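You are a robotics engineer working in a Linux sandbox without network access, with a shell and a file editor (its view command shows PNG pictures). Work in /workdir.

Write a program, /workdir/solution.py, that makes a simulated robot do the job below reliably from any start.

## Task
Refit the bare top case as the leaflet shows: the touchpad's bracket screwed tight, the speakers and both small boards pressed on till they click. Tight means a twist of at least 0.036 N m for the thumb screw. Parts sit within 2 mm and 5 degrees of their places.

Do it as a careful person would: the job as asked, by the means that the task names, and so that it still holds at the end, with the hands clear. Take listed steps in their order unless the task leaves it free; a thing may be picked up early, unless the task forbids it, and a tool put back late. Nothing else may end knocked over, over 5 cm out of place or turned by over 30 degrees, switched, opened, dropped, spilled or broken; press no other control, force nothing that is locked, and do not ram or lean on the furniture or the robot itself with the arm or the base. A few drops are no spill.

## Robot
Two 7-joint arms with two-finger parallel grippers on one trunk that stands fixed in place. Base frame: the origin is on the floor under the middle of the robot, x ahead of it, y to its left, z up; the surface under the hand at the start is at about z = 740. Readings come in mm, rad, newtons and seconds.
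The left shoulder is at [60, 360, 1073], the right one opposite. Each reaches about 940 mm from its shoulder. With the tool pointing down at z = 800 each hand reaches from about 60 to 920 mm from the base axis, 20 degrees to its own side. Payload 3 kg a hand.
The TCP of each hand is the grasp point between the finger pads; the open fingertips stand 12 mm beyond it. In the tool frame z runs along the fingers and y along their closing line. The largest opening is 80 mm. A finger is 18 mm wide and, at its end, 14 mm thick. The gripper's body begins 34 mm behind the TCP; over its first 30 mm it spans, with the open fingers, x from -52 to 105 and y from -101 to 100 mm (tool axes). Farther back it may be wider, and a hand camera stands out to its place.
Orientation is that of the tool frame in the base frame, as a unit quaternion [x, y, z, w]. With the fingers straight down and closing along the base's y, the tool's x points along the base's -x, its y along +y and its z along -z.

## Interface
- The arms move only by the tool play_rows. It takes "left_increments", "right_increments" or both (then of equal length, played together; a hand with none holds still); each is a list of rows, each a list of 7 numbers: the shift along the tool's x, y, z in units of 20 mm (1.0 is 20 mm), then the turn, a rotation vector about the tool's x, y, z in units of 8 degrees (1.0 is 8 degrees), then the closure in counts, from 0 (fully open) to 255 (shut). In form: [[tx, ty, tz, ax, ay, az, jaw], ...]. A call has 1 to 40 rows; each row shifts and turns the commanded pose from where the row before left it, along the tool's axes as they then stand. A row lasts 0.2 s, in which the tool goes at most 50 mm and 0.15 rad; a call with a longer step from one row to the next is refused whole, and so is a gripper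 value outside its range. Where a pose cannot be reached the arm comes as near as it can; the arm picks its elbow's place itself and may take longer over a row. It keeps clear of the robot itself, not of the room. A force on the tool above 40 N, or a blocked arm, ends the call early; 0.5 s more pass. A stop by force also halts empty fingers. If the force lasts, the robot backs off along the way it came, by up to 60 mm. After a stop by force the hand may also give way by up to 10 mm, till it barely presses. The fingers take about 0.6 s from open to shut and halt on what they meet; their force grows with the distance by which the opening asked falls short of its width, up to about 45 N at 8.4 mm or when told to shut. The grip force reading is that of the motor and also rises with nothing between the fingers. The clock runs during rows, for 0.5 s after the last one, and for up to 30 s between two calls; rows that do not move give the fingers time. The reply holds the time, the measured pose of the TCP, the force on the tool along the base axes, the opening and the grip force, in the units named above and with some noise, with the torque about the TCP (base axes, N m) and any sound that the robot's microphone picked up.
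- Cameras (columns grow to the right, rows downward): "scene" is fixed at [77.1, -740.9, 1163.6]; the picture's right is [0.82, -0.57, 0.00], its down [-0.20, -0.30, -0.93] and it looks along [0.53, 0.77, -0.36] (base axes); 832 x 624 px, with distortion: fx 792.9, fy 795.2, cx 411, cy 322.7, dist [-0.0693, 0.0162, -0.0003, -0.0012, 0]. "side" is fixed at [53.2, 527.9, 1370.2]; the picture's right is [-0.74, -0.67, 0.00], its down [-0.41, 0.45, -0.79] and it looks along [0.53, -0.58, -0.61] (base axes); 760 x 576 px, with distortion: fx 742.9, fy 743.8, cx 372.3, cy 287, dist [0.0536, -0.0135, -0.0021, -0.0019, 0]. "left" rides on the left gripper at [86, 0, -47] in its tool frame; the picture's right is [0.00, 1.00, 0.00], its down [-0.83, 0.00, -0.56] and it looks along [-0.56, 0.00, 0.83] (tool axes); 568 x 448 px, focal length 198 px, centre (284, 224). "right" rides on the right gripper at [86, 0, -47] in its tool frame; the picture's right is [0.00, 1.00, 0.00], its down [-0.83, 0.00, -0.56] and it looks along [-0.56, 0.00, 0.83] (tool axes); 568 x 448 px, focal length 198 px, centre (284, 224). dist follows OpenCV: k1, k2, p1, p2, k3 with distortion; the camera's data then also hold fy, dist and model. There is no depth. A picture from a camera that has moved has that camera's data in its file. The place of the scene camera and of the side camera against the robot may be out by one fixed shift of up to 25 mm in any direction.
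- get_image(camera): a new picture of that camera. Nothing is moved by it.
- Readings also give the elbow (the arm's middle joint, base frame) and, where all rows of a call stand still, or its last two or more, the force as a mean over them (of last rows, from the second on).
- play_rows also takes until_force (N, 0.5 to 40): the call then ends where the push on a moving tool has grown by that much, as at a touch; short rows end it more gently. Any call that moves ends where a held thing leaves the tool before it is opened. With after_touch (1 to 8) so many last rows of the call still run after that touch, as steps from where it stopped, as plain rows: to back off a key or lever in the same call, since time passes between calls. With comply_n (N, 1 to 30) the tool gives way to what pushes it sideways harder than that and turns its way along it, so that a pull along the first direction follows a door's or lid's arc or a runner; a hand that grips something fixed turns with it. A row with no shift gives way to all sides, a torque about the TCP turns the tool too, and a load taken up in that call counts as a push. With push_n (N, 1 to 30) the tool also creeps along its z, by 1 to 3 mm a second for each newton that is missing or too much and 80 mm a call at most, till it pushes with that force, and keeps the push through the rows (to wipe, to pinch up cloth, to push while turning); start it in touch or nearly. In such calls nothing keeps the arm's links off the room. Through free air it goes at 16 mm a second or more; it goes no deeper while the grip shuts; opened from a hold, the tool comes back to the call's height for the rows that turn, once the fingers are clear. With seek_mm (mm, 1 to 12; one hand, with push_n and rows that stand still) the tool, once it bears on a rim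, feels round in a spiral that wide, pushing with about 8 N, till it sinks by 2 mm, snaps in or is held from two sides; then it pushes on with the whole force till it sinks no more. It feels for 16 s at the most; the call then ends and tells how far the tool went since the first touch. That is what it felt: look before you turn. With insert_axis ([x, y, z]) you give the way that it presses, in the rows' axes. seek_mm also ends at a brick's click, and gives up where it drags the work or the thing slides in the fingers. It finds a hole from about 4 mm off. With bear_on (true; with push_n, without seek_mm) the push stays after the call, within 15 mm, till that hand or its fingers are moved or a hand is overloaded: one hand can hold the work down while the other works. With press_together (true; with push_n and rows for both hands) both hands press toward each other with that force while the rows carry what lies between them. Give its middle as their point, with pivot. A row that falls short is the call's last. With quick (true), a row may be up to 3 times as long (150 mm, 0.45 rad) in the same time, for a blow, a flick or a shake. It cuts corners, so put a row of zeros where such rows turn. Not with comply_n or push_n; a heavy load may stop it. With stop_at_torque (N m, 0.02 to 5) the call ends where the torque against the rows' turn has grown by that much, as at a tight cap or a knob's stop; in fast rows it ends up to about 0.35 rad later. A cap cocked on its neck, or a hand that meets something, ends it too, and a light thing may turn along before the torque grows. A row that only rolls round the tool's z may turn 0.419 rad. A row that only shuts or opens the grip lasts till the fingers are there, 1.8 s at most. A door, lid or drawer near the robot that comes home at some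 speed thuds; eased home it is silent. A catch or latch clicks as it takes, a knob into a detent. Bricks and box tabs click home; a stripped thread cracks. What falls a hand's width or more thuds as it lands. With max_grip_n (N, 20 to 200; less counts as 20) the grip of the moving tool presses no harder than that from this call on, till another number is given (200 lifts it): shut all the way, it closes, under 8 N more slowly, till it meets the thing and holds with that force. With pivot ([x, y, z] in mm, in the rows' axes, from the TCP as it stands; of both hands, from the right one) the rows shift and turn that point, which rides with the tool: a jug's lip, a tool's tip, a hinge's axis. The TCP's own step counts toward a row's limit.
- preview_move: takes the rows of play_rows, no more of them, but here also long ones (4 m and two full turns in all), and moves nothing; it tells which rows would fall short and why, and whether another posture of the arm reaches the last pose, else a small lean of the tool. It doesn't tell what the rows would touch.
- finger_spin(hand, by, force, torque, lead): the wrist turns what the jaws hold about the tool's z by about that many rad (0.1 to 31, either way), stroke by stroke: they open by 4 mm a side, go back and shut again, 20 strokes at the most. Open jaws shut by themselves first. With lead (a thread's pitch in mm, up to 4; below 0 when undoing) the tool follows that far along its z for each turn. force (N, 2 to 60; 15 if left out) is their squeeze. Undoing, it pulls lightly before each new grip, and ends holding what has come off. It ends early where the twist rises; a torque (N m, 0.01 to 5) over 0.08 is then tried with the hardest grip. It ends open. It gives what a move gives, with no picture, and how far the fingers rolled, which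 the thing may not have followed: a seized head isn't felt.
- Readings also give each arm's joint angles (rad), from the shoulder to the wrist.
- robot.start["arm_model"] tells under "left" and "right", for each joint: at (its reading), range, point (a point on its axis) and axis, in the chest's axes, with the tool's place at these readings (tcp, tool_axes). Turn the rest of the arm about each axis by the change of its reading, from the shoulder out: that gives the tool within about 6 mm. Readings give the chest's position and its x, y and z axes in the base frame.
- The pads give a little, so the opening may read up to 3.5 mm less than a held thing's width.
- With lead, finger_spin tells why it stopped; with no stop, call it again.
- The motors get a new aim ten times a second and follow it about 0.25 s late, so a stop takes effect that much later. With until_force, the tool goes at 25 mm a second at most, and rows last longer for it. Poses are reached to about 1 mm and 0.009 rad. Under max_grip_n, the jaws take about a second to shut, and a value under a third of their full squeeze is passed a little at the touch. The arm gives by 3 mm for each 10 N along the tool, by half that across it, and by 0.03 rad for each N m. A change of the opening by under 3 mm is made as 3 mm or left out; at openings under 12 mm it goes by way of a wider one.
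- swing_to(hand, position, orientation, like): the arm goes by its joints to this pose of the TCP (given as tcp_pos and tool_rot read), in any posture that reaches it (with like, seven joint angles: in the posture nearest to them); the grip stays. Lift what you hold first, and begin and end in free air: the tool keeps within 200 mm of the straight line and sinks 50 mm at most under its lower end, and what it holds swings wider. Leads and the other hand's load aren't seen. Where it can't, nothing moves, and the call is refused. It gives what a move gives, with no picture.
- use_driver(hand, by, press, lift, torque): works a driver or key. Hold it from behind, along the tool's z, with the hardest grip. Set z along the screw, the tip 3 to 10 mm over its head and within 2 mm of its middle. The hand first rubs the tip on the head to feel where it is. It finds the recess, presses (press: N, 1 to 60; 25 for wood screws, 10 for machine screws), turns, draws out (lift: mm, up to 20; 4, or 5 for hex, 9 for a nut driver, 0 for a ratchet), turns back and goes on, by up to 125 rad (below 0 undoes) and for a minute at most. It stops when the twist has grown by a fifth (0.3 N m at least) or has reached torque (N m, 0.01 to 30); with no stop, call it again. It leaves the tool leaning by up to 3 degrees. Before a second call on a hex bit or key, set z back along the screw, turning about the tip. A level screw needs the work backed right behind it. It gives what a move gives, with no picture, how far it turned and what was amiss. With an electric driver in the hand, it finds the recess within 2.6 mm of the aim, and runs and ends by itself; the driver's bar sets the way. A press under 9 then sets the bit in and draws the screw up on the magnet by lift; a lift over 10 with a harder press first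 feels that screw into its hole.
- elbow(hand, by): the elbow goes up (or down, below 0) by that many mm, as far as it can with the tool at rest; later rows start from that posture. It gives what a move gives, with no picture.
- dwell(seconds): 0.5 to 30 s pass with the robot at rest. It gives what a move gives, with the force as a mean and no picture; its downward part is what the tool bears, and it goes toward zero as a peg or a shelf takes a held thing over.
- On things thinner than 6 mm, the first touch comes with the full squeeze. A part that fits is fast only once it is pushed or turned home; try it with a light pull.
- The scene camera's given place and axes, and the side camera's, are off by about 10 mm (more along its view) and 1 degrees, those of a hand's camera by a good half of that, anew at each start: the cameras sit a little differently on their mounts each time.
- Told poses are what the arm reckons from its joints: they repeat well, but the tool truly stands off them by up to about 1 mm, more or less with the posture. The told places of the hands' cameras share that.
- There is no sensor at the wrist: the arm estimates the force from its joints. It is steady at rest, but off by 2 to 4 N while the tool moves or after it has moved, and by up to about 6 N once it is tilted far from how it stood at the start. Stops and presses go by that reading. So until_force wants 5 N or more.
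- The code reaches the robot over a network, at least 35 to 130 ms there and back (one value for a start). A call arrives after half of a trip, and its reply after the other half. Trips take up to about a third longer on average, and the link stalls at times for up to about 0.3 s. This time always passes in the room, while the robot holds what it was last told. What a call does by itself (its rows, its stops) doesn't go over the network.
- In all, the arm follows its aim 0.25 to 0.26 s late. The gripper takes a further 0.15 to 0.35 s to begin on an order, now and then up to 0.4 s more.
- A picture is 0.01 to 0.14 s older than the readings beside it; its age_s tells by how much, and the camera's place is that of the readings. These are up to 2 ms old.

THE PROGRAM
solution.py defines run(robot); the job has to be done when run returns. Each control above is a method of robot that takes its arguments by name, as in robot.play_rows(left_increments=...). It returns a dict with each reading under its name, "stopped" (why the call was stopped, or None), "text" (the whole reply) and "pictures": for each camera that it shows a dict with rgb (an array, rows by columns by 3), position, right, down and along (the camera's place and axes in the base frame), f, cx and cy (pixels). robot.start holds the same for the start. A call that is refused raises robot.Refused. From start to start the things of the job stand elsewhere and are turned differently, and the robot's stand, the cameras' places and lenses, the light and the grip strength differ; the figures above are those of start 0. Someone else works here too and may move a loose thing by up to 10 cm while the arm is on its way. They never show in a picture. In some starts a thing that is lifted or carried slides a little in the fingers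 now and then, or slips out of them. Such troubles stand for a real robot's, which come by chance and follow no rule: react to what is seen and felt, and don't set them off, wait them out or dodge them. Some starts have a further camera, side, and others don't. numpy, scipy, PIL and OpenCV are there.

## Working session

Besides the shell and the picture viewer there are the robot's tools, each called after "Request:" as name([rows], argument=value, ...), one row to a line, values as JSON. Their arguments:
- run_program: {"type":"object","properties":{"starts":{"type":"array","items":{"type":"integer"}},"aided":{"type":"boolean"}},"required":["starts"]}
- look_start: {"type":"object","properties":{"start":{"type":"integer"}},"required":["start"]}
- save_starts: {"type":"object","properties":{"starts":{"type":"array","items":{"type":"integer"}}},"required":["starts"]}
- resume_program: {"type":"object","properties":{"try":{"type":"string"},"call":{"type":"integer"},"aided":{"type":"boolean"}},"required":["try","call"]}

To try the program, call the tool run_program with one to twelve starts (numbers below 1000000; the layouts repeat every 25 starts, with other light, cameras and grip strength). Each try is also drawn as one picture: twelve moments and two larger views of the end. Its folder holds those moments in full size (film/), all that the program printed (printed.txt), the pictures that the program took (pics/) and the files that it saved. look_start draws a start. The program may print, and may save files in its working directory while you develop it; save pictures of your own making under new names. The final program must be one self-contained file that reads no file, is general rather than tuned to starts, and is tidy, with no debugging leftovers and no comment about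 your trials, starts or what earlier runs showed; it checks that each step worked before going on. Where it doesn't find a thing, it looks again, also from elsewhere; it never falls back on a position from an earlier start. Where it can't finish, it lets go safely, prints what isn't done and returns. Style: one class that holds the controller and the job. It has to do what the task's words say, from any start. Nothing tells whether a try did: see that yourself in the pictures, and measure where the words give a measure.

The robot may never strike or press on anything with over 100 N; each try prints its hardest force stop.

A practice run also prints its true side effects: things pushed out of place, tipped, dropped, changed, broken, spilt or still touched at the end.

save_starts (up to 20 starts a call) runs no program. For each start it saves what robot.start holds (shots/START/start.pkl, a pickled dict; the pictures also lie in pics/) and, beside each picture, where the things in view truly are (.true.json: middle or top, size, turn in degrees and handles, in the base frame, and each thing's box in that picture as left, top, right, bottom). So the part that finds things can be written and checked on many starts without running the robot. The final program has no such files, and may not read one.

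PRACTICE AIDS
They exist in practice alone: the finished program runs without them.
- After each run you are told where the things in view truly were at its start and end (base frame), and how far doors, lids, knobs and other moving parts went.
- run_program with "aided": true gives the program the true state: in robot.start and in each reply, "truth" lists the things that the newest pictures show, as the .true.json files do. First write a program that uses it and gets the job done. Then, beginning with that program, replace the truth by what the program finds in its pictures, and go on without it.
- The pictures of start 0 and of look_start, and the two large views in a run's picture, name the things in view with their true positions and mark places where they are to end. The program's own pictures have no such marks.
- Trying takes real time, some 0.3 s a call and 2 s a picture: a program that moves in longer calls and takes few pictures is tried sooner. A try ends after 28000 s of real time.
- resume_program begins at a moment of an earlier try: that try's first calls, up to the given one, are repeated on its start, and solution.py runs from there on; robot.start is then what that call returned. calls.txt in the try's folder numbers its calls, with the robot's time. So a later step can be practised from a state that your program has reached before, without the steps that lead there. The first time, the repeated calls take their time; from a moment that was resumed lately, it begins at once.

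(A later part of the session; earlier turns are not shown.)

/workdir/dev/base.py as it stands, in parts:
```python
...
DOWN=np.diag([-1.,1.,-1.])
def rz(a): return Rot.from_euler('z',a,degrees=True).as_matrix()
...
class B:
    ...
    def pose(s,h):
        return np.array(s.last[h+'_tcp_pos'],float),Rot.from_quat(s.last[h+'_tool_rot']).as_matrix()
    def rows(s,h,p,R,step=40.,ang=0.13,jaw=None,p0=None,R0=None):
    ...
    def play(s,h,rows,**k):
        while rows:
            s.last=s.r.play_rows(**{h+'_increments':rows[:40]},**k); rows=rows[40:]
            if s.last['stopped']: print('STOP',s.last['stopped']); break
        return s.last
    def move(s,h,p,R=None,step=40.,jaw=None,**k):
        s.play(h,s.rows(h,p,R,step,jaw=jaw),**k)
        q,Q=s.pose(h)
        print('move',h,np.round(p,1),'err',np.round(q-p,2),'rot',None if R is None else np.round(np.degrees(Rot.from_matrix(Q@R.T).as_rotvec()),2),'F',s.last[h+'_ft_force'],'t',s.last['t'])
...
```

View /workdir/pics/a.png

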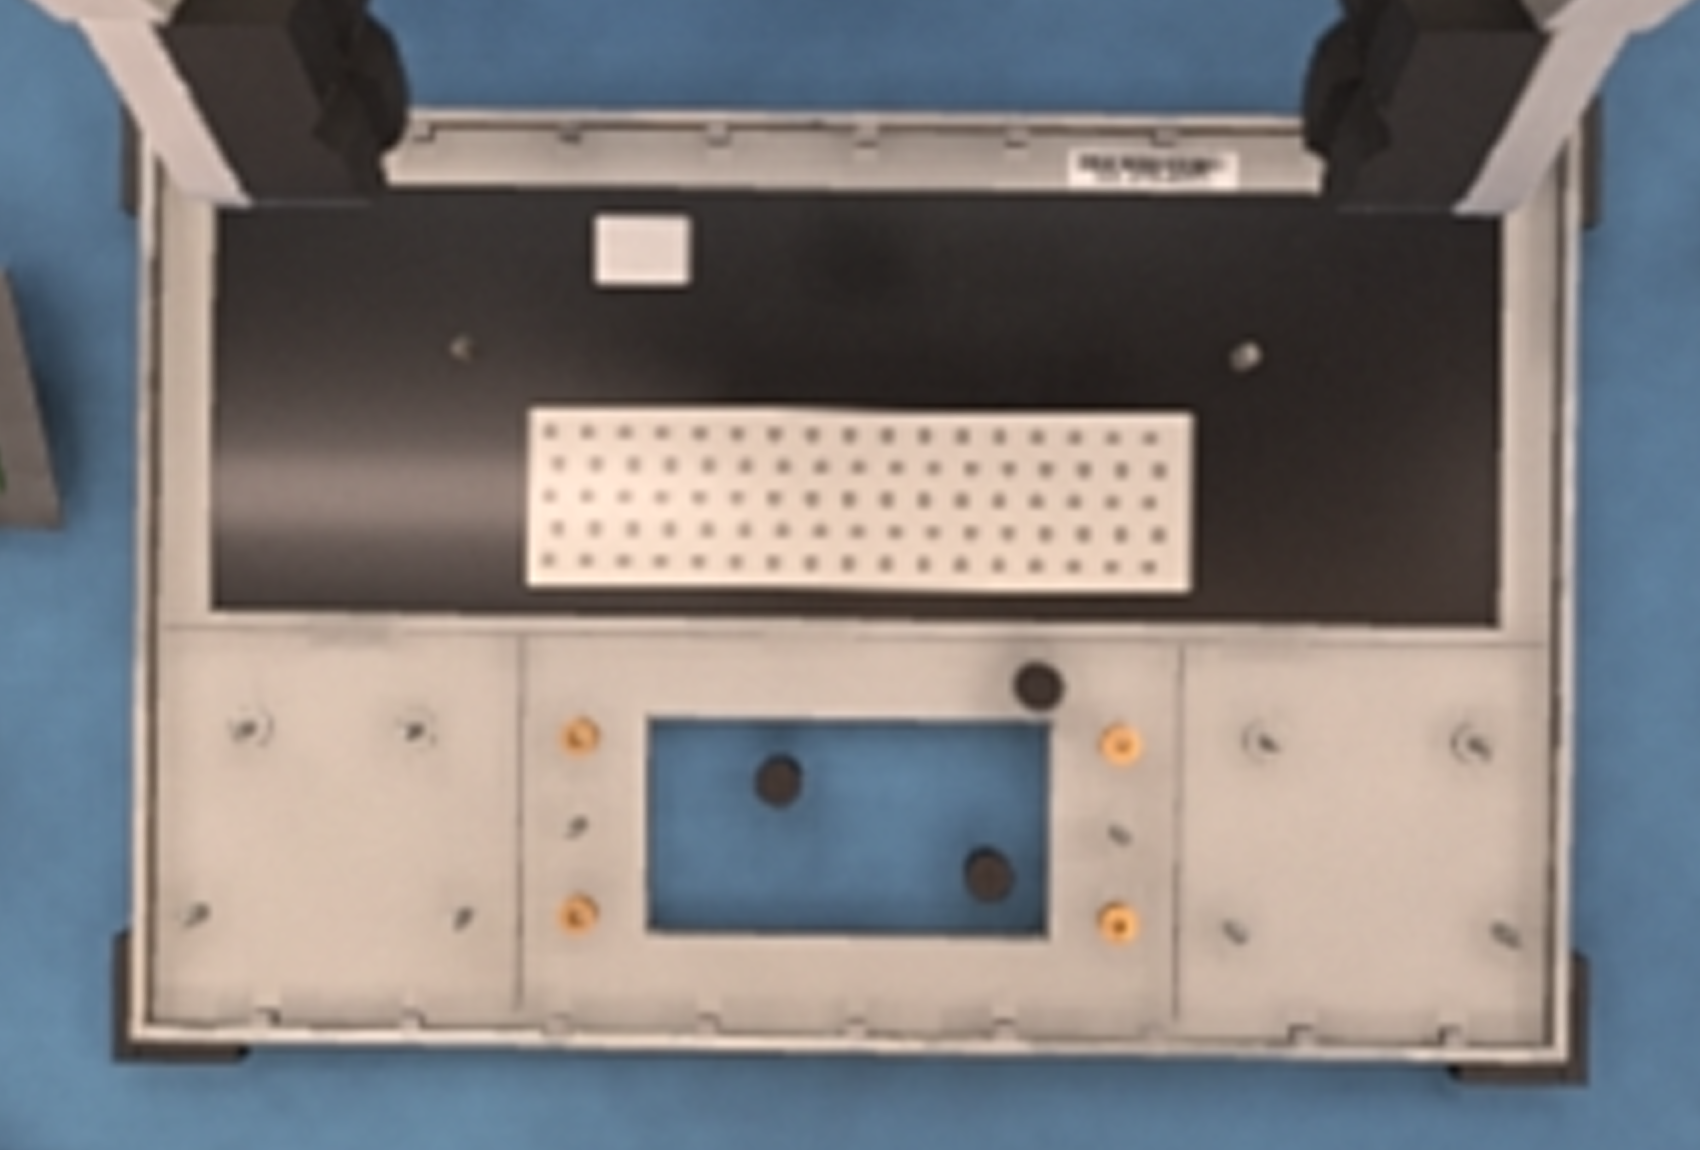

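```bash
cd /workdir; cat > dev/e3.py <<'E'
import time
def run(robot):
    b=B(robot)
    def show(h,tag=''):
        q,Q=b.pose(h)
        print(tag,q,np.round(np.degrees(Rot.from_matrix(Q@DOWN.T).as_rotvec()),2),'F',b.last[h+'_ft_force'],b.last[h+'_ft_torque'],'w',b.last[h+'_grip_width'],b.last[h+'_gripper_force'],'t',b.last['t'],b.last['stopped'])
    for h,y in(('right',-100),('left',60)):
        b.move(h,[430,y,850],DOWN)
        for i in range(4): b.play(h,[[0,0,0,0,0,0,0]]); show(h,'zero')
        b.last=robot.dwell(seconds=1); show(h,'dwell')
        for d in (0.3,0.3,0.3,-0.3,-0.3,-0.3,1,1,-1,-1,3,3,-3,-3,10,-10,10,-10):
            b.play(h,[[0,d/20,0,0,0,0,0]]); show(h,f'y{d}')
        for d in (1,1,1,5,5,5,-5,-5,-5):
            b.play(h,[[0,0,d/20,0,0,0,0]]); show(h,f'z{d}')
        for d in (0.3,0.3,0.3,-1,-1,2):
            b.play(h,[[0,0,0,0,0,d/8,0]]); show(h,f'rz{d}')
        for j in (128,180,200,215,223,230,240,255,223,180):
            b.play(h,[[0,0,0,0,0,0,j]]); show(h,f'jaw{j}')
        b.jaw[h]=255
        b.move(h,[430,y,775],DOWN)
        b.play(h,[[0,0,0.1,0,0,0,255]]*12,until_force=5); show(h,'touch'); print(b.last['text'])
        for i in range(3): b.play(h,[[0,0,0,0,0,0,255]]*2); show(h,'zero')
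        for d in (0.5,0.5,0.5,1,1,-1,-1,-1,-1,-1,-1,-1):
            b.play(h,[[0,0,d/20,0,0,0,255]]+[[0,0,0,0,0,0,255]]*2); show(h,f'z{d}')
        b.play(h,[[0,0,0,0,0,0,255]]*10,push_n=10); show(h,'push'); print(b.last['text'])
        b.play(h,[[0,0,0,0,0,0,255]]*2); show(h,'zero')
        b.move(h,[430,y,850],DOWN)
        b.move(h,[430,y*4,950],DOWN,jaw=0)
    print(robot.preview_move(right_increments=b.rows('right',[900,-100,780],DOWN,step=1000)))
    print(robot.preview_move(right_increments=b.rows('right',[600,-300,780],rz(-150)@DOWN,step=1000,ang=0.5)))
    print(robot.preview_move(right_increments=b.rows('right',[600,-300,780],DOWN,step=1000)))
    print([m for m in dir(robot) if not m.startswith('_')])
E
cat dev/base.py dev/e3.py > solution.py
```

```text
(no output)
```

Request:
run_program(starts=[25])

```text
start 25: the program ran to its end; ended at 142 s after 143 calls; force stops 0; side effects: none; picture: runs/006_start25/film.png
truly, at the start (base frame, mm): touchpad middle [607.0, 178.0, 762.0], turned 90.0 degrees; steel bracket middle [530.0, 220.0, 760.0], turned -93.0 degrees; keyboard support bar middle [470.0, -305.0, 760.0], turned -88.0 degrees; thumb screw middle [517.0, -58.0, 754.0], turned 4.0 degrees; thumb screw middle [434.0, -350.0, 754.0], turned -64.0 degrees; thumb screw middle [535.0, -16.0, 754.0], turned -160.0 degrees; thumb screw middle [555.0, -67.0, 758.0], turned 69.0 degrees; speaker middle [440.0, 170.0, 761.0], turned -82.0 degrees; speaker middle [440.0, 270.0, 761.0], turned -96.0 degrees; power button board middle [565.0, -245.0, 761.0], turned -90.0 degrees; port board middle [565.0, -335.0, 760.0], turned -90.0 degrees; bare top case middle [575.0, -30.0, 754.0], turned -90.0 degrees; top case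 leaflet middle [882.0, -28.0, 873.0], turned -89.0 degrees; blue job board middle [540.0, -30.0, 766.0], turned -90.0 degrees; data lead middle [577.0, -600.0, 743.0]; data plug middle [711.0, -571.0, 745.0], turned -90.0 degrees
truly, at the end (base frame, mm): touchpad middle [607.0, 178.0, 762.0], turned 90.0 degrees; steel bracket middle [530.0, 220.0, 760.0], turned -93.0 degrees; keyboard support bar middle [470.0, -305.0, 760.0], turned -88.0 degrees; thumb screw middle [517.0, -58.0, 754.0], turned 4.0 degrees; thumb screw middle [434.0, -350.0, 754.0], turned -64.0 degrees; thumb screw middle [535.0, -16.0, 754.0], turned -160.0 degrees; thumb screw middle [555.0, -67.0, 758.0], turned 69.0 degrees; speaker middle [440.0, 170.0, 761.0], turned -82.0 degrees; speaker middle [440.0, 270.0, 761.0], turned -96.0 degrees; power button board middle [565.0, -245.0, 761.0], turned -90.0 degrees; port board middle [565.0, -335.0, 760.0], turned -90.0 degrees; data lead middle [577.0, -600.0, 743.0]; blue job board middle [540.0, -30.0, 766.0], turned -90.0 degrees; test drive middle [665.0, 460.0, 794.0], turned -90.0 degrees; bare top case middle [575.0, -30.0, 754.0], turned -90.0 degrees; data plug middle [711.0, -571.0, 745.0], turned -90.0 degrees
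 0.05] w 0.0 20.6 t 128.6 None
z-1 [430.5  59.6 760.3] [ 0.   -0.23  0.11] F [-1.5, 0.4, 6.2] [0.03, -0.07, 0.07] w 0.0 21.4 t 129.7 None
z-1 [430.5  59.6 760.3] [ 0.   -0.23  0.23] F [-0.9, -0.3, 3.6] [0.04, -0.09, 0.07] w 0.0 21.1 t 130.9 None
z-1 [430.5  59.6 760.3] [ 0.   -0.23  0.23] F [-0.3, -1.0, 0.7] [0.04, -0.13, 0.09] w 0.0 20.9 t 132.1 None
z-1 [430.7  59.8 761.9] [ 0.   -0.23  0.23] F [0.3, -0.9, 0.1] [-0.03, -0.01, 0.04] w 0.0 20.8 t 133.2 None
z-1 [430.7  59.7 763. ] [ 0.   -0.23  0.23] F [0.3, -1.5, -0.4] [0.09, -0.1, 0.08] w 0.0 21.1 t 134.4 None
z-1 [430.8  59.9 763.9] [ 0.   -0.23  0.23] F [0.5, -1.0, -0.7] [0.09, -0.06, 0.21] w 0.0 21.3 t 135.5 None
push [430.8  59.5 760.5] [ 0.   -0.11  0.11] F [-2.8, 3.5, 11.7] [-0.08, 0.02, 0.08] w 0.0 20.8 t 138.2 None
t: 138.2
left_tcp_pos: [430.8, 59.5, 760.5]
left_tool_rot: [-0.001, 1.0, 0.0, 0.001]
left_ft_force: [-2.8, 3.5, 11.7]
left_mean force: [-2.11, 2.81, 9.47]
left_ft_torque: [-0.08, 0.02, 0.08]
left_grip_width: 0.0
left_gripper_force: 20.8
left_joint angles: [0.517, 0.468, 0.126, 2.426, -0.23, 0.255, 0.853]
left_elbow: [242.1, 245.1, 1318.0]
right_tcp_pos: [431.3, -399.4, 950.8]
right_tool_rot: [-0.003, 1.0, -0.004, -0.002]
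right_ft_force: [0.8, 0.6, 0.8]
right_mean force: [0.75, 0.62, 0.81]
right_ft_torque: [-0.04, 0.19, -0.11]
right_grip_width: 80.1
right_gripper_force: 0.1
right_joint angles: [-0.042, -0.33, -0.066, 2.772, -0.044, 0.703, -0.077]
right_elbow: [34.9, -364.0, 1398.9]
left joints allow a turn about the tool's z of: [5.061, -2.269]
chest position: [-0.2, -0.2, 1073.3]
chest axes: [[1.0, 0.0, 0.0002], [0.0, 1.0, 0.0], [-0.0002, 0.0, 1.0]]
zero [430.8  59.5 760.5] [ 0.   -0.11  0.11] F [-2.5, 3.4, 11.4] [-0.06, 0.02, 0.06] w 0.0 21.4 t 139.1 None
move left [430  60 850] err [-0.5  0.9 -4.2] rot [0.11 0.   0.23] F [-1.6, 1.9, -0.1] t 140.3
move left [430 240 950] err [ 0.6  0.4 -0.6] rot [-0.34 -0.11 -0.11] F [1.4, -1.6, 0.8] t 142.1
{'stopped': None, 'text': 'right hand would fall short: row 1 (row 1: the arm is stretched; short by 81.0 mm and 0.0 rad; no clear posture reaches the last pose from here)', 'right hand would fall short': 'row 1 (row 1: the arm is stretched; short by 81.0 mm and 0.0 rad; no clear posture reaches the last pose from here)', 'pictures': {}}
{'stopped': None, 'text': 'every row is in reach', 'every row is in reach': '', 'pictures': {}}
{'stopped': None, 'text': 'every row is in reach', 'every row is in reach': '', 'pictures': {}}
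['Refused', 'start']
```

```bash
cd /workdir; cat runs/006_start25/printed.txt | cut -c1-900
```

```text
move right [ 430 -100  850] err [-0.5  0.1 -0.3] rot [ 0.   -0.23 -0.11] F [2.8, 1.6, 1.1] t 2.3
zero [ 429.6 -100.3  849.8] [ 0.11 -0.11 -0.11] F [2.5, 1.7, 0.8] [-0.21, 0.18, 0.0] w 80.1 0.0 t 3.1 None
zero [ 429.6 -100.3  849.9] [ 0.11 -0.23 -0.11] F [2.6, 1.6, 0.8] [-0.2, 0.18, 0.0] w 80.1 0.1 t 3.9 None
zero [ 429.6 -100.3  849.9] [ 0.11 -0.23 -0.11] F [2.5, 1.7, 0.9] [-0.22, 0.18, 0.0] w 80.1 0.0 t 4.6 None
zero [ 429.6 -100.3  849.9] [ 0.11 -0.23 -0.11] F [2.6, 1.8, 0.8] [-0.22, 0.18, -0.01] w 80.1 0.0 t 5.4 None
dwell [ 429.6 -100.3  849.9] [ 0.11 -0.23 -0.11] F [2.5, 1.7, 0.8] [-0.22, 0.17, 0.0] w 80.1 0.1 t 6.9 None
y0.3 [429.8 -99.5 849.9] [ 0.11 -0.11  0.  ] F [1.6, 0.9, 1.1] [-0.05, 0.24, 0.05] w 80.1 0.0 t 7.7 None
y0.3 [429.9 -99.9 850. ] [ 0.11 -0.23 -0.11] F [1.7, 0.6, 1.1] [-0.04, 0.26, 0.01] w 80.1 0.0 t 8.5 None
y0.3 [430.3 -98.6 850.1] [ 0.11 -0.23 -0.11] F [1.5, 0.7, 0.6] [-0.07, 0.19, -0.06] w 80.1 0.0 t 9.2 None
y-0.3 [429.8 -99.7 850.2] [ 0.11 -0.11 -0.11] F [1.7, 0.7, 1.0] [-0.04, 0.17, -0.01] w 80.1 0.0 t 10.0 None
y-0.3 [429.9 -99.6 850.3] [ 0.11 -0.23 -0.11] F [1.9, 0.7, 0.9] [-0.04, 0.19, -0.01] w 80.1 0.0 t 10.8 None
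y-0.3 [429.9 -99.6 850.3] [ 0.11 -0.23 -0.11] F [1.8, 0.7, 0.9] [-0.05, 0.17, -0.01] w 80.1 0.2 t 11.5 None
y1 [430.3 -98.5 850.2] [ 0.11 -0.23 -0.11] F [2.7, 0.5, 1.1] [0.07, 0.23, -0.02] w 80.1 0.1 t 12.3 None
y1 [430.4 -97.6 850. ] [ 0.11 -0.23 -0.11] F [2.4, 0.3, 0.8] [-0.05, 0.1, -0.04] w 80.1 0.2 t 13.0 None
y-1 [430.1 -98.8 850. ] [ 0.11 -0.11 -0.11] F [1.7, 0.3, 1.0] [0.04, 0.19, -0.06] w 80.1 0.0 t 13.8 None
y-1 [429.8 -99.5 850.1] [ 0.11 -0.11 -0.11] F [1.3, 0.6, 0.9] [-0.02, 0.21, -0.07] w 80.1 0.2 t 14.5 None
y3 [429.5 -97.  850.2] [ 0.11 -0.23 -0.11] F [0.8, 0.3, -0.2] [0.07, 0.06, -0.11] w 80.1 0.0 t 15.3 None
y3 [430.3 -94.  850.6] [ 0.11 -0.23  0.  ] F [0.8, 0.5, -0.6] [-0.08, 0.08, -0.07] w 80.1 0.0 t 16.1 None
y-3 [429.2 -96.7 850.2] [ 0.11 -0.11 -0.11] F [0.1, 1.0, -0.6] [-0.13, -0.06, -0.1] w 80.1 0.0 t 16.9 None
y-3 [429.7 -99.7 850.3] [ 0.11 -0.11 -0.11] F [0.4, 1.9, -1.2] [-0.19, 0.19, -0.02] w 80.1 0.1 t 17.7 None
y10 [429.8 -89.9 850.4] [ 0.11 -0.23 -0.11] F [0.9, 0.7, 0.3] [0.04, 0.12, 0.07] w 80.1 0.1 t 18.5 None
y-10 [429.7 -99.9 850.3] [ 0.11 -0.11 -0.11] F [1.5, 0.9, -0.1] [-0.02, 0.31, -0.09] w 80.1 0.1 t 19.2 None
y10 [429.8 -90.2 850.5] [ 0.11 -0.23 -0.11] F [2.3, -0.9, -0.5] [0.16, 0.36, 0.01] w 80.1 0.1 t 20.0 None
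y-10 [429.8 -99.9 850. ] [ 0.11 -0.23 -0.11] F [0.1, -0.1, 0.7] [0.01, 0.08, 0.07] w 80.1 0.1 t 20.9 None
z1 [ 429.7 -100.   849.1] [ 0.11 -0.11 -0.11] F [-0.2, -0.2, 1.4] [0.0, 0.06, -0.02] w 80.1 0.1 t 21.7 None
z1 [ 429.6 -100.2  848.1] [ 0.11 -0.23 -0.11] F [-0.8, -0.8, 1.1] [0.03, 0.15, -0.01] w 80.1 0.0 t 22.4 None
z1 [ 429.8 -100.   847. ] [ 0.11 -0.23 -0.11] F [-0.2, -0.4, 1.1] [-0.01, 0.11, 0.1] w 80.1 0.0 t 23.2 None
z5 [ 429.9 -100.1  842.4] [ 0.11 -0.23  0.  ] F [2.4, -0.1, 1.2] [-0.09, 0.29, -0.05] w 80.1 0.1 t 23.9 None
z5 [ 430.1 -100.2  837.1] [ 0.11 -0.11 -0.11] F [1.4, 0.4, 0.9] [-0.06, 0.18, 0.0] w 80.1 0.1 t 24.7 None
z5 [ 429.7 -100.2  831.9] [ 0.11 -0.11 -0.11] F [0.3, 0.3, 0.2] [-0.07, 0.02, 0.07] w 80.1 0.1 t 25.5 None
z-5 [ 429.8 -100.2  837. ] [ 0.11 -0.23  0.  ] F [2.3, -1.1, 1.2] [0.13, 0.31, 0.02] w 80.1 0.0 t 26.2 None
z-5 [ 429.8 -100.1  841.8] [ 0.11 -0.11 -0.11] F [1.0, 0.1, 0.4] [-0.02, 0.03, -0.02] w 80.1 0.0 t 27.0 None
z-5 [ 429.8 -100.1  847.3] [ 0.11 -0.11 -0.11] F [0.9, 0.0, 0.8] [-0.01, 0.26, 0.0] w 80.1 0.0 t 27.7 None
rz0.3 [ 429.8 -100.   847.3] [ 0.11 -0.23 -0.11] F [0.9, 0.0, 0.9] [-0.01, 0.25, -0.01] w 80.1 0.0 t 28.5 None
rz0.3 [429.8 -99.9 847.3] [ 0.11 -0.11 -0.57] F [0.7, -0.2, 1.1] [0.17, 0.19, -0.02] w 80.1 0.0 t 29.3 None
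rz0.3 [ 429.8 -100.   847.3] [ 0.11 -0.11 -1.03] F [1.0, -0.2, 1.9] [0.14, 0.18, 0.0] w 80.1 0.1 t 30.0 None
rz-1 [429.8 -99.9 847.3] [ 0.11 -0.11  0.  ] F [0.4, 0.0, 1.9] [0.08, 0.15, 0.0] w 80.1 0.1 t 30.8 None
rz-1 [ 429.8 -100.   847.3] [ 0.11 -0.11  1.03] F [1.1, -0.2, 1.6] [0.0, 0.07, -0.08] w 80.1 0.0 t 31.5 None
rz2 [429.7 -99.9 847.2] [ 0.11 -0.11 -0.92] F [0.1, -1.3, 1.1] [0.14, 0.06, 0.0] w 80.1 0.1 t 32.3 None
jaw128 [429.7 -99.9 847.3] [ 0.11 -0.11 -0.92] F [0.2, -1.3, 1.0] [0.14, 0.07, -0.01] w 39.9 0.1 t 33.7 None
jaw180 [429.7 -99.9 847.3] [ 0.11 -0.11 -0.92] F [0.2, -1.2, 1.0] [0.14, 0.07, 0.0] w 24.1 0.3 t 34.8 None
jaw200 [429.7 -99.9 847.3] [ 0.11 -0.11 -0.92] F [0.2, -1.3, 1.1] [0.14, 0.07, 0.0] w 17.1 0.1 t 35.8 None
jaw215 [429.7 -99.9 847.3] [ 0.11 -0.11 -0.92] F [0.2, -1.2, 1.1] [0.14, 0.07, 0.0] w 12.9 0.1 t 36.8 None
jaw223 [429.7 -99.9 847.3] [ 0.11 -0.11 -0.92] F [0.3, -1.2, 1.1] [0.14, 0.08, 0.01] w 10.1 0.1 t 38.0 None
jaw230 [429.7 -99.9 847.3] [ 0.11 -0.11 -0.92] F [0.2, -1.4, 1.1] [0.15, 0.07, 0.0] w 8.0 0.1 t 39.5 None
jaw240 [429.7 -99.9 847.3] [ 0.11 -0.11 -0.92] F [0.1, -1.3, 1.2] [0.14, 0.05, 0.0] w 4.2 0.1 t 40.8 None
jaw255 [429.7 -99.9 847.3] [ 0.11 -0.11 -0.92] F [0.2, -1.3, 1.1] [0.15, 0.08, 0.0] w 0.0 21.0 t 41.8 None
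jaw223 [429.7 -99.9 847.3] [ 0.11 -0.11 -0.92] F [0.2, -1.4, 1.1] [0.15, 0.07, 0.0] w 10.1 0.1 t 43.0 None
jaw180 [429.7 -99.9 847.3] [ 0.11 -0.11 -0.92] F [0.2, -1.4, 1.0] [0.15, 0.07, 0.0] w 24.1 0.1 t 43.9 None
move right [ 430 -100  775] err [-0.4  0.2  0.1] rot [-0.11  0.11 -0.11] F [1.7, 0.9, 1.1] t 44.9
STOP stopped in row 9 (right hand): the force on the tool changed by as much as was asked; the commanded pose now lies on the row's line, as far along as the tool got
touch [429.5 -99.8 760.4] [-0.11  0.11 -0.11] F [2.2, 0.2, 0.9] [-0.11, 0.34, 0.07] w 0.0 21.2 t 47.3 stopped in row 9 (right hand): the force on the tool changed by as much as was asked; the commanded pose now lies on the row's line, as far along as the tool got
t: 47.3
left_tcp_pos: [654.3, 143.7, 1047.2]
left_tool_rot: [0.0, 1.0, 0.0, 0.0]
left_ft_force: [0.0, 0.1, -1.2]
left_ft_torque: [0.02, -0.01, 0.05]
left_grip_width: 80.1
left_gripper_force: 0.1
left_joint angles: [0.239, 0.276, 0.122, 1.768, -0.038, 1.1, 0.374]
left_elbow: [218.0, 311.1, 1355.0]
right_tcp_pos: [429.5, -99.8, 760.4]
right_tool_rot: [0.001, 1.0, -0.001, -0.001]
right_ft_force: [2.2, 0.2, 0.9]
right_ft_torque: [-0.11, 0.34, 0.07]
right_grip_width: 0.0
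right_gripper_force: 21.2
right_joint angles: [0.415, 0.433, 0.145, 2.505, -0.284, 0.218, 0.826]
right_elbow: [243.9, -266.0, 1326.0]
right joints allow a turn about the tool's z of: [2.269, -5.061]
chest position: [-0.0, -0.2, 1073.3]
chest axes: [[1.0, 0.0, 0.0], [0.0, 1.0, 0.0], [0.0, 0.0, 1.0]]
stopped in row 9 (right hand): the force on the tool changed by as much as was asked; the commanded pose now lies on the row's line, as far along as the tool got
zero [429.6 -99.9 760.4] [-0.11  0.11 -0.11] F [2.1, 0.3, 1.0] [-0.11, 0.35, 0.08] w 0.0 21.3 t 48.2 None
zero [429.6 -99.9 760.4] [-0.11  0.11 -0.11] F [2.1, 0.2, 1.0] [-0.1, 0.35, 0.07] w 0.0 20.9 t 49.2 None
zero [429.6 -99.9 760.4] [-0.11  0.11 -0.11] F [2.1, 0.3, 1.0] [-0.1, 0.34, 0.07] w 0.0 21.4 t 50.1 None
z0.5 [429.6 -99.9 760.4] [-0.11  0.11 -0.11] F [2.2, 0.2, 1.0] [-0.11, 0.34, 0.07] w 0.0 21.3 t 51.3 None
z0.5 [429.8 -99.9 760.3] [0.   0.11 0.  ] F [-0.5, 0.2, 4.1] [-0.09, 0.36, 0.09] w 0.0 21.6 t 52.5 None
z0.5 [429.8 -99.9 760.3] [0.   0.11 0.  ] F [-0.6, 0.3, 4.0] [-0.09, 0.34, 0.09] w 0.0 21.3 t 53.6 None
z1 [429.7 -99.9 760.3] [ 0.    0.   -0.11] F [0.4, -0.8, 6.1] [-0.09, 0.32, 0.07] w 0.0 20.6 t 54.8 None
z1 [429.7 -99.9 760.3] [ 0.   -0.11 -0.11] F [-0.5, -1.4, 9.0] [-0.09, 0.32, 0.07] w 0.0 21.0 t 56.0 None
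z-1 [429.8 -99.9 760.3] [ 0.   -0.11 -0.11] F [-0.5, -1.3, 9.0] [-0.1, 0.31, 0.07] w 0.0 21.1 t 57.1 None
z-1 [429.8 -99.9 760.3] [ 0.    0.   -0.11] F [0.3, -0.8, 6.4] [-0.09, 0.32, 0.07] w 0.0 21.3 t 58.3 None
z-1 [429.8 -99.9 760.3] [ 0.    0.   -0.11] F [1.2, -0.4, 3.9] [-0.09, 0.32, 0.06] w 0.0 20.9 t 59.5 None
z-1 [429.8 -99.9 760.4] [-0.11  0.11 -0.11] F [2.1, 0.0, 1.1] [-0.09, 0.33, 0.07] w 0.0 20.8 t 60.6 None
z-1 [429.7 -99.9 761.5] [-0.11  0.11 -0.11] F [2.1, 0.9, 1.7] [-0.22, 0.31, 0.03] w 0.0 21.1 t 61.8 None
z-1 [429.7 -99.7 762.5] [-0.11  0.11 -0.11] F [1.5, 0.8, 1.4] [-0.1, 0.24, 0.02] w 0.0 21.2 t 63.0 None
z-1 [429.6 -99.9 763.6] [-0.11  0.11 -0.11] F [1.8, 0.8, 1.4] [-0.19, 0.25, -0.07] w 0.0 20.8 t 64.1 None
push [429.7 -99.8 760.4] [ 0.   -0.11 -0.11] F [-1.0, -1.2, 9.7] [-0.02, 0.22, -0.07] w 0.0 20.9 t 66.7 None
t: 66.7
left_tcp_pos: [654.1, 143.7, 1047.3]
left_tool_rot: [0.0, 1.0, 0.0, 0.0]
left_ft_force: [0.0, 0.0, -1.2]
left_mean force: [-0.04, 0.05, -1.14]
left_ft_torque: [0.04, -0.02, 0.05]
left_grip_width: 80.1
left_gripper_force: 0.0
left_joint angles: [0.237, 0.276, 0.122, 1.768, -0.038, 1.1, 0.374]
left_elbow: [218.0, 311.1, 1355.0]
right_tcp_pos: [429.7, -99.8, 760.4]
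right_tool_rot: [0.001, 1.0, 0.0, 0.001]
right_ft_force: [-1.0, -1.2, 9.7]
right_mean force: [-0.59, -0.89, 8.64]
right_ft_torque: [-0.02, 0.22, -0.07]
right_grip_width: 0.0
right_gripper_force: 20.9
right_joint angles: [0.419, 0.433, 0.141, 2.506, -0.284, 0.215, 0.827]
right_elbow: [244.0, -265.0, 1325.9]
right joints allow a turn about the tool's z of: [2.269, -5.061]
chest position: [-0.2, -0.2, 1073.3]
chest axes: [[1.0, 0.0, 0.0002], [0.0, 1.0, 0.0], [-0.0002, 0.0, 1.0]]
zero [429.7 -99.8 760.4] [ 0.   -0.11 -0.11] F [-0.9, -1.1, 9.8] [-0.03, 0.21, -0.08] w 0.0 21.1 t 67.6 None
move right [ 430 -100  850] err [ 0.5 -0.8 -3.2] rot [ 0.    0.   -0.11] F [2.4, 0.8, 0.5] t 68.8
move right [ 430 -400  950] err [1.1 0.3 1. ] rot [-0.23  0.23  0.46] F [0.4, 0.8, 0.0] t 71.0
move left [430  60 850] err [ 0.   0.6 -0.7] rot [ 0.11 -0.11  0.11] F [-1.0, 0.5, -0.5] t 73.1
zero [430.8  60.6 849.4] [0. 0. 0.] F [-1.3, 1.2, -0.1] [-0.23, -0.09, 0.22] w 80.1 0.0 t 73.9 None
zero [430.8  60.5 849.4] [0. 0. 0.] F [-1.3, 1.2, -0.1] [-0.22, -0.1, 0.21] w 80.1 0.1 t 74.6 None
zero [430.8  60.5 849.4] [0. 0. 0.] F [-1.3, 1.2, -0.1] [-0.23, -0.1, 0.21] w 80.1 0.0 t 75.4 None
zero [430.8  60.5 849.4] [0. 0. 0.] F [-1.3, 1.3, -0.1] [-0.24, -0.1, 0.2] w 80.1 0.1 t 76.2 None
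dwell [430.8  60.5 849.4] [0. 0. 0.] F [-1.3, 1.2, -0.1] [-0.23, -0.1, 0.22] w 80.1 0.1 t 77.7 None
y0.3 [430.8  60.5 849.4] [0. 0. 0.] F [-1.3, 1.2, -0.1] [-0.24, -0.08, 0.21] w 80.1 0.0 t 78.5 None
y0.3 [430.8  60.5 849.4] [0. 0. 0.] F [-1.3, 1.3, -0.1] [-0.24, -0.09, 0.21] w 80.1 0.1 t 79.2 None
y0.3 [431.2  61.5 849.6] [0. 0. 0.] F [-1.3, 1.2, -0.5] [-0.22, -0.18, 0.11] w 80.1 0.0 t 80.0 None
y-0.3 [431.1  61.4 849.6] [0. 0. 0.] F [-1.3, 1.2, -0.5] [-0.22, -0.17, 0.11] w 80.1 0.0 t 80.7 None
y-0.3 [430.8  60.4 849.5] [0. 0. 0.] F [-0.8, 1.8, -0.7] [-0.22, -0.13, 0.1] w 80.1 0.1 t 81.5 None
y-0.3 [430.9  60.5 849.5] [0. 0. 0.] F [-0.7, 1.8, -0.6] [-0.22, -0.13, 0.11] w 80.1 0.0 t 82.3 None
y1 [431.1  61.6 849.5] [0. 0. 0.] F [0.6, 1.4, -0.5] [-0.21, 0.01, -0.03] w 80.1 0.0 t 83.0 None
y1 [430.5  62.9 849.7] [0. 0. 0.] F [1.5, 0.3, -0.6] [-0.19, 0.13, 0.07] w 80.1 0.0 t 83.8 None
y-1 [430.   61.8 849.8] [0. 0. 0.] F [1.5, 1.1, -0.5] [-0.22, 0.18, 0.11] w 80.1 0.0 t 84.5 None
y-1 [430.7  60.4 849.6] [0. 0. 0.] F [0.6, 0.7, -1.0] [-0.15, 0.0, 0.1] w 80.1 0.0 t 85.3 None
y3 [430.9  63.3 849.6] [0. 0. 0.] F [1.3, -0.2, -1.6] [-0.01, 0.09, 0.1] w 80.1 0.0 t 86.0 None
y3 [429.8  66.1 849.6] [0. 0. 0.] F [0.9, 0.4, -0.6] [-0.02, 0.05, 0.02] w 80.1 0.0 t 86.8 None
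y-3 [430.7  63.4 849.7] [0. 0. 0.] F [1.0, 0.4, 0.9] [-0.17, 0.08, 0.07] w 80.1 0.0 t 87.6 None
y-3 [430.8  60.8 849.5] [0. 0. 0.] F [1.4, 0.4, 1.4] [-0.23, 0.15, 0.04] w 80.1 0.1 t 88.3 None
y10 [430.3  70.3 849.3] [-0.11  0.    0.  ] F [1.1, -2.0, 0.4] [0.13, 0.1, 0.17] w 80.1 0.0 t 89.1 None
y-10 [430.3  60.5 849.5] [0.11 0.   0.  ] F [0.4, -1.1, 0.3] [0.02, 0.02, 0.08] w 80.1 0.2 t 89.8 None
y10 [430.2  70.  849.5] [0. 0. 0.] F [0.7, 0.8, 1.5] [-0.08, 0.15, 0.12] w 80.1 0.0 t 90.6 None
y-10 [430.4  60.5 849.6] [0.   0.   0.11] F [1.6, 1.3, 1.4] [-0.23, 0.11, 0.18] w 80.1 0.1 t 91.3 None
z1 [430.1  60.1 848.5] [0. 0. 0.] F [1.9, 0.2, 0.9] [-0.05, 0.26, -0.06] w 80.1 0.1 t 92.1 None
z1 [430.   60.1 847.6] [0. 0. 0.] F [2.0, 0.8, -0.3] [-0.13, 0.22, 0.01] w 80.1 0.0 t 92.9 None
z1 [430.   60.1 846.5] [0. 0. 0.] F [1.5, 0.7, -0.5] [-0.13, 0.2, 0.16] w 80.1 0.0 t 93.6 None
z5 [430.   60.  841.8] [0. 0. 0.] F [-0.7, -0.2, -0.9] [-0.15, -0.05, 0.22] w 80.1 0.2 t 94.4 None
z5 [430.3  60.3 836. ] [0. 0. 0.] F [-1.5, -1.2, 1.5] [0.06, -0.27, 0.08] w 80.1 0.0 t 95.2 None
z5 [430.2  60.1 831.7] [0. 0. 0.] F [0.2, 1.2, 0.6] [-0.15, 0.14, 0.07] w 80.1 0.1 t 95.9 None
z-5 [430.   60.5 836.6] [0. 0. 0.] F [-0.1, 1.1, -1.4] [-0.12, -0.08, 0.02] w 80.1 0.0 t 96.7 None
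z-5 [430.1  60.5 840.9] [ 0.   -0.11  0.  ] F [-0.7, -0.7, -1.7] [0.0, -0.17, -0.06] w 80.1 0.0 t 97.4 None
z-5 [430.1  60.5 846.3] [0.   0.   0.11] F [-0.4, 1.3, -1.2] [-0.2, -0.12, 0.02] w 80.1 0.0 t 98.2 None
rz0.3 [430.2  60.3 846.3] [0. 0. 0.] F [-0.4, 1.2, -1.1] [-0.2, -0.12, 0.01] w 80.1 0.1 t 99.0 None
rz0.3 [430.2  60.4 846.3] [ 0.    0.   -0.46] F [0.5, 1.2, -0.2] [-0.29, -0.08, 0.07] w 80.1 0.1 t 99.7 None
rz0.3 [430.2  60.4 846.3] [ 0.    0.   -1.03] F [-0.9, 1.2, 0.4] [-0.25, -0.17, 0.1] w 80.1 0.0 t 100.5 None
rz-1 [430.1  60.4 846.2] [0.   0.   0.11] F [-1.2, 0.9, 0.0] [-0.31, -0.16, 0.04] w 80.1 0.0 t 101.2 None
rz-1 [430.   60.3 846.2] [0.   0.   1.15] F [-1.7, -0.1, -0.5] [-0.05, -0.19, 0.09] w 80.1 0.1 t 102.0 None
rz2 [430.2  60.5 846.2] [ 0.    0.   -1.03] F [-0.7, -0.2, 0.7] [-0.08, -0.09, 0.12] w 80.1 0.1 t 102.8 None
jaw128 [430.2  60.5 846.2] [ 0.    0.   -1.03] F [-0.7, -0.2, 0.7] [-0.07, -0.1, 0.11] w 39.9 0.1 t 103.9 None
jaw180 [430.2  60.5 846.2] [ 0.    0.   -1.03] F [-0.7, -0.2, 0.7] [-0.06, -0.12, 0.12] w 24.1 0.1 t 105.1 None
jaw200 [430.2  60.5 846.2] [ 0.    0.   -1.03] F [-0.7, -0.2, 0.6] [-0.08, -0.09, 0.12] w 17.1 0.1 t 106.2 None
jaw215 [430.2  60.5 846.2] [ 0.    0.   -1.03] F [-0.8, -0.2, 0.7] [-0.08, -0.1, 0.11] w 12.9 0.2 t 107.4 None
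jaw223 [430.2  60.5 846.2] [ 0.    0.   -1.03] F [-0.7, -0.2, 0.6] [-0.09, -0.09, 0.13] w 10.1 0.1 t 108.7 None
jaw230 [430.2  60.5 846.2] [ 0.    0.   -1.03] F [-0.8, -0.2, 0.7] [-0.08, -0.09, 0.13] w 7.0 0.0 t 110.0 None
jaw240 [430.2  60.5 846.2] [ 0.    0.   -1.03] F [-0.7, -0.1, 0.7] [-0.07, -0.12, 0.12] w 4.2 0.0 t 111.3 None
jaw255 [430.2  60.5 846.2] [ 0.    0.   -1.03] F [-0.7, -0.2, 0.7] [-0.07, -0.11, 0.11] w 0.0 21.3 t 112.3 None
jaw223 [430.2  60.5 846.2] [ 0.    0.   -1.03] F [-0.7, -0.2, 0.6] [-0.08, -0.11, 0.12] w 10.1 0.1 t 113.5 None
jaw180 [430.2  60.5 846.2] [ 0.    0.   -1.03] F [-0.6, -0.1, 0.6] [-0.08, -0.1, 0.1] w 24.1 0.0 t 114.6 None
move left [430  60 775] err [0.1 0.2 0.5] rot [ 0.   -0.23  0.23] F [-1.5, 1.8, 2.0] t 116.1
STOP stopped in row 10 (left hand): the force on the tool changed by as much as was asked; the commanded pose now lies on the row's line, as far along as the tool got
touch [430.5  59.7 760.3] [ 0.   -0.23  0.23] F [-0.3, -0.7, 1.0] [0.03, -0.14, 0.08] w 0.0 20.8 t 118.8 stopped in row 10 (left hand): the force on the tool changed by as much as was asked; the commanded pose now lies on the row's line, as far along as the tool got
t: 118.8
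left_tcp_pos: [430.5, 59.7, 760.3]
left_tool_rot: [-0.002, 1.0, 0.0, 0.002]
left_ft_force: [-0.3, -0.7, 1.0]
left_ft_torque: [0.03, -0.14, 0.08]
left_grip_width: 0.0
left_gripper_force: 20.8
left_joint angles: [0.517, 0.466, 0.124, 2.428, -0.232, 0.255, 0.857]
left_elbow: [241.9, 244.9, 1318.0]
right_tcp_pos: [431.5, -399.4, 950.7]
right_tool_rot: [-0.003, 1.0, -0.004, -0.002]
right_ft_force: [0.9, 0.7, 0.9]
right_ft_torque: [-0.05, 0.2, -0.12]
right_grip_width: 80.1
right_gripper_force: 0.1
right_joint angles: [-0.042, -0.33, -0.066, 2.772, -0.044, 0.703, -0.077]
right_elbow: [34.9, -364.0, 1398.9]
left joints allow a turn about the tool's z of: [5.061, -2.094]
chest position: [-0.0, -0.2, 1073.3]
chest axes: [[1.0, 0.0, 0.0], [0.0, 1.0, 0.0], [0.0, 0.0, 1.0]]
stopped in row 10 (left hand): the force on the tool changed by as much as was asked; the commanded pose now lies on the row's line, as far along as the tool got
zero [430.5  59.6 760.3] [ 0.   -0.23  0.23] F [-0.3, -1.0, 0.8] [0.03, -0.13, 0.08] w 0.0 20.5 t 119.7 None
zero [430.5  59.6 760.3] [ 0.   -0.23  0.23] F [-0.4, -1.0, 0.7] [0.02, -0.14, 0.08] w 0.0 20.6 t 120.7 None
zero [430.5  59.6 760.3] [ 0.   -0.23  0.23] F [-0.4, -1.1, 0.7] [0.04, -0.15, 0.08] w 0.0 21.0 t 121.7 None
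z0.5 [430.5  59.6 760.3] [ 0.   -0.23  0.23] F [-0.3, -1.0, 0.7] [0.04, -0.14, 0.1] w 0.0 21.6 t 122.8 None
z0.5 [430.5  59.6 760.3] [ 0.   -0.23  0.23] F [-0.9, -0.2, 3.4] [0.02, -0.11, 0.09] w 0.0 21.2 t 124.0 None
z0.5 [430.5  59.6 760.3] [ 0.   -0.23  0.23] F [-0.9, -0.2, 3.3] [0.02, -0.11, 0.08] w 0.0 21.3 t 125.1 None
z1 [430.5  59.6 760.3] [ 0.   -0.23  0.23] F [-1.6, 0.4, 6.0] [0.04, -0.07, 0.08] w 0.0 21.1 t 126.3 None
z1 [430.5  59.6 760.3] [ 0.   -0.11  0.11] F [-2.1, 1.0, 8.7] [0.06, -0.04, 0.07] w 0.0 21.1 t 127.4 None
z-1 [430.5  59.6 760.3] [ 0.   -0.11  0.11] F [-2.2, 1.0, 8.8] [0.04, -0.04, 0.05] w 0.0 20.6 t 128.6 None
z-1 [430.5  59.6 760.3] [ 0.   -0.23  0.11] F [-1.5, 0.4, 6.2] [0.03, -0.07, 0.07] w 0.0 21.4 t 129.7 None
z-1 [430.5  59.6 760.3] [ 0.   -0.23  0.23] F [-0.9, -0.3, 3.6] [0.04, -0.09, 0.07] w 0.0 21.1 t 130.9 None
z-1 [430.5  59.6 760.3] [ 0.   -0.23  0.23] F [-0.3, -1.0, 0.7] [0.04, -0.13, 0.09] w 0.0 20.9 t 132.1 None
z-1 [430.7  59.8 761.9] [ 0.   -0.23  0.23] F [0.3, -0.9, 0.1] [-0.03, -0.01, 0.04] w 0.0 20.8 t 133.2 None
z-1 [430.7  59.7 763. ] [ 0.   -0.23  0.23] F [0.3, -1.5, -0.4] [0.09, -0.1, 0.08] w 0.0 21.1 t 134.4 None
z-1 [430.8  59.9 763.9] [ 0.   -0.23  0.23] F [0.5, -1.0, -0.7] [0.09, -0.06, 0.21] w 0.0 21.3 t 135.5 None
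push [430.8  59.5 760.5] [ 0.   -0.11  0.11] F [-2.8, 3.5, 11.7] [-0.08, 0.02, 0.08] w 0.0 20.8 t 138.2 None
t: 138.2
left_tcp_pos: [430.8, 59.5, 760.5]
left_tool_rot: [-0.001, 1.0, 0.0, 0.001]
left_ft_force: [-2.8, 3.5, 11.7]
left_mean force: [-2.11, 2.81, 9.47]
left_ft_torque: [-0.08, 0.02, 0.08]
left_grip_width: 0.0
left_gripper_force: 20.8
left_joint angles: [0.517, 0.468, 0.126, 2.426, -0.23, 0.255, 0.853]
left_elbow: [242.1, 245.1, 1318.0]
right_tcp_pos: [431.3, -399.4, 950.8]
right_tool_rot: [-0.003, 1.0, -0.004, -0.002]
right_ft_force: [0.8, 0.6, 0.8]
right_mean force: [0.75, 0.62, 0.81]
right_ft_torque: [-0.04, 0.19, -0.11]
right_grip_width: 80.1
right_gripper_force: 0.1
right_joint angles: [-0.042, -0.33, -0.066, 2.772, -0.044, 0.703, -0.077]
right_elbow: [34.9, -364.0, 1398.9]
left joints allow a turn about the tool's z of: [5.061, -2.269]
chest position: [-0.2, -0.2, 1073.3]
chest axes: [[1.0, 0.0, 0.0002], [0.0, 1.0, 0.0], [-0.0002, 0.0, 1.0]]
zero [430.8  59.5 760.5] [ 0.   -0.11  0.11] F [-2.5, 3.4, 11.4] [-0.06, 0.02, 0.06] w 0.0 21.4 t 139.1 None
move left [430  60 850] err [-0.5  0.9 -4.2] rot [0.11 0.   0.23] F [-1.6, 1.9, -0.1] t 140.3
move left [430 240 950] err [ 0.6  0.4 -0.6] rot [-0.34 -0.11 -0.11] F [1.4, -1.6, 0.8] t 142.1
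{'stopped': None, 'text': 'right hand would fall short: row 1 (row 1: the arm is stretched; short by 81.0 mm and 0.0 rad; no clear posture reaches the last pose from here)', 'right hand would fall short': 'row 1 (row 1: the arm is stretched; short by 81.0 mm and 0.0 rad; no clear posture reaches the last pose from here)', 'pictures': {}}
{'stopped': None, 'text': 'every row is in reach', 'every row is in reach': '', 'pictures': {}}
{'stopped': None, 'text': 'every row is in reach', 'every row is in reach': '', 'pictures': {}}
['Refused', 'start']
```

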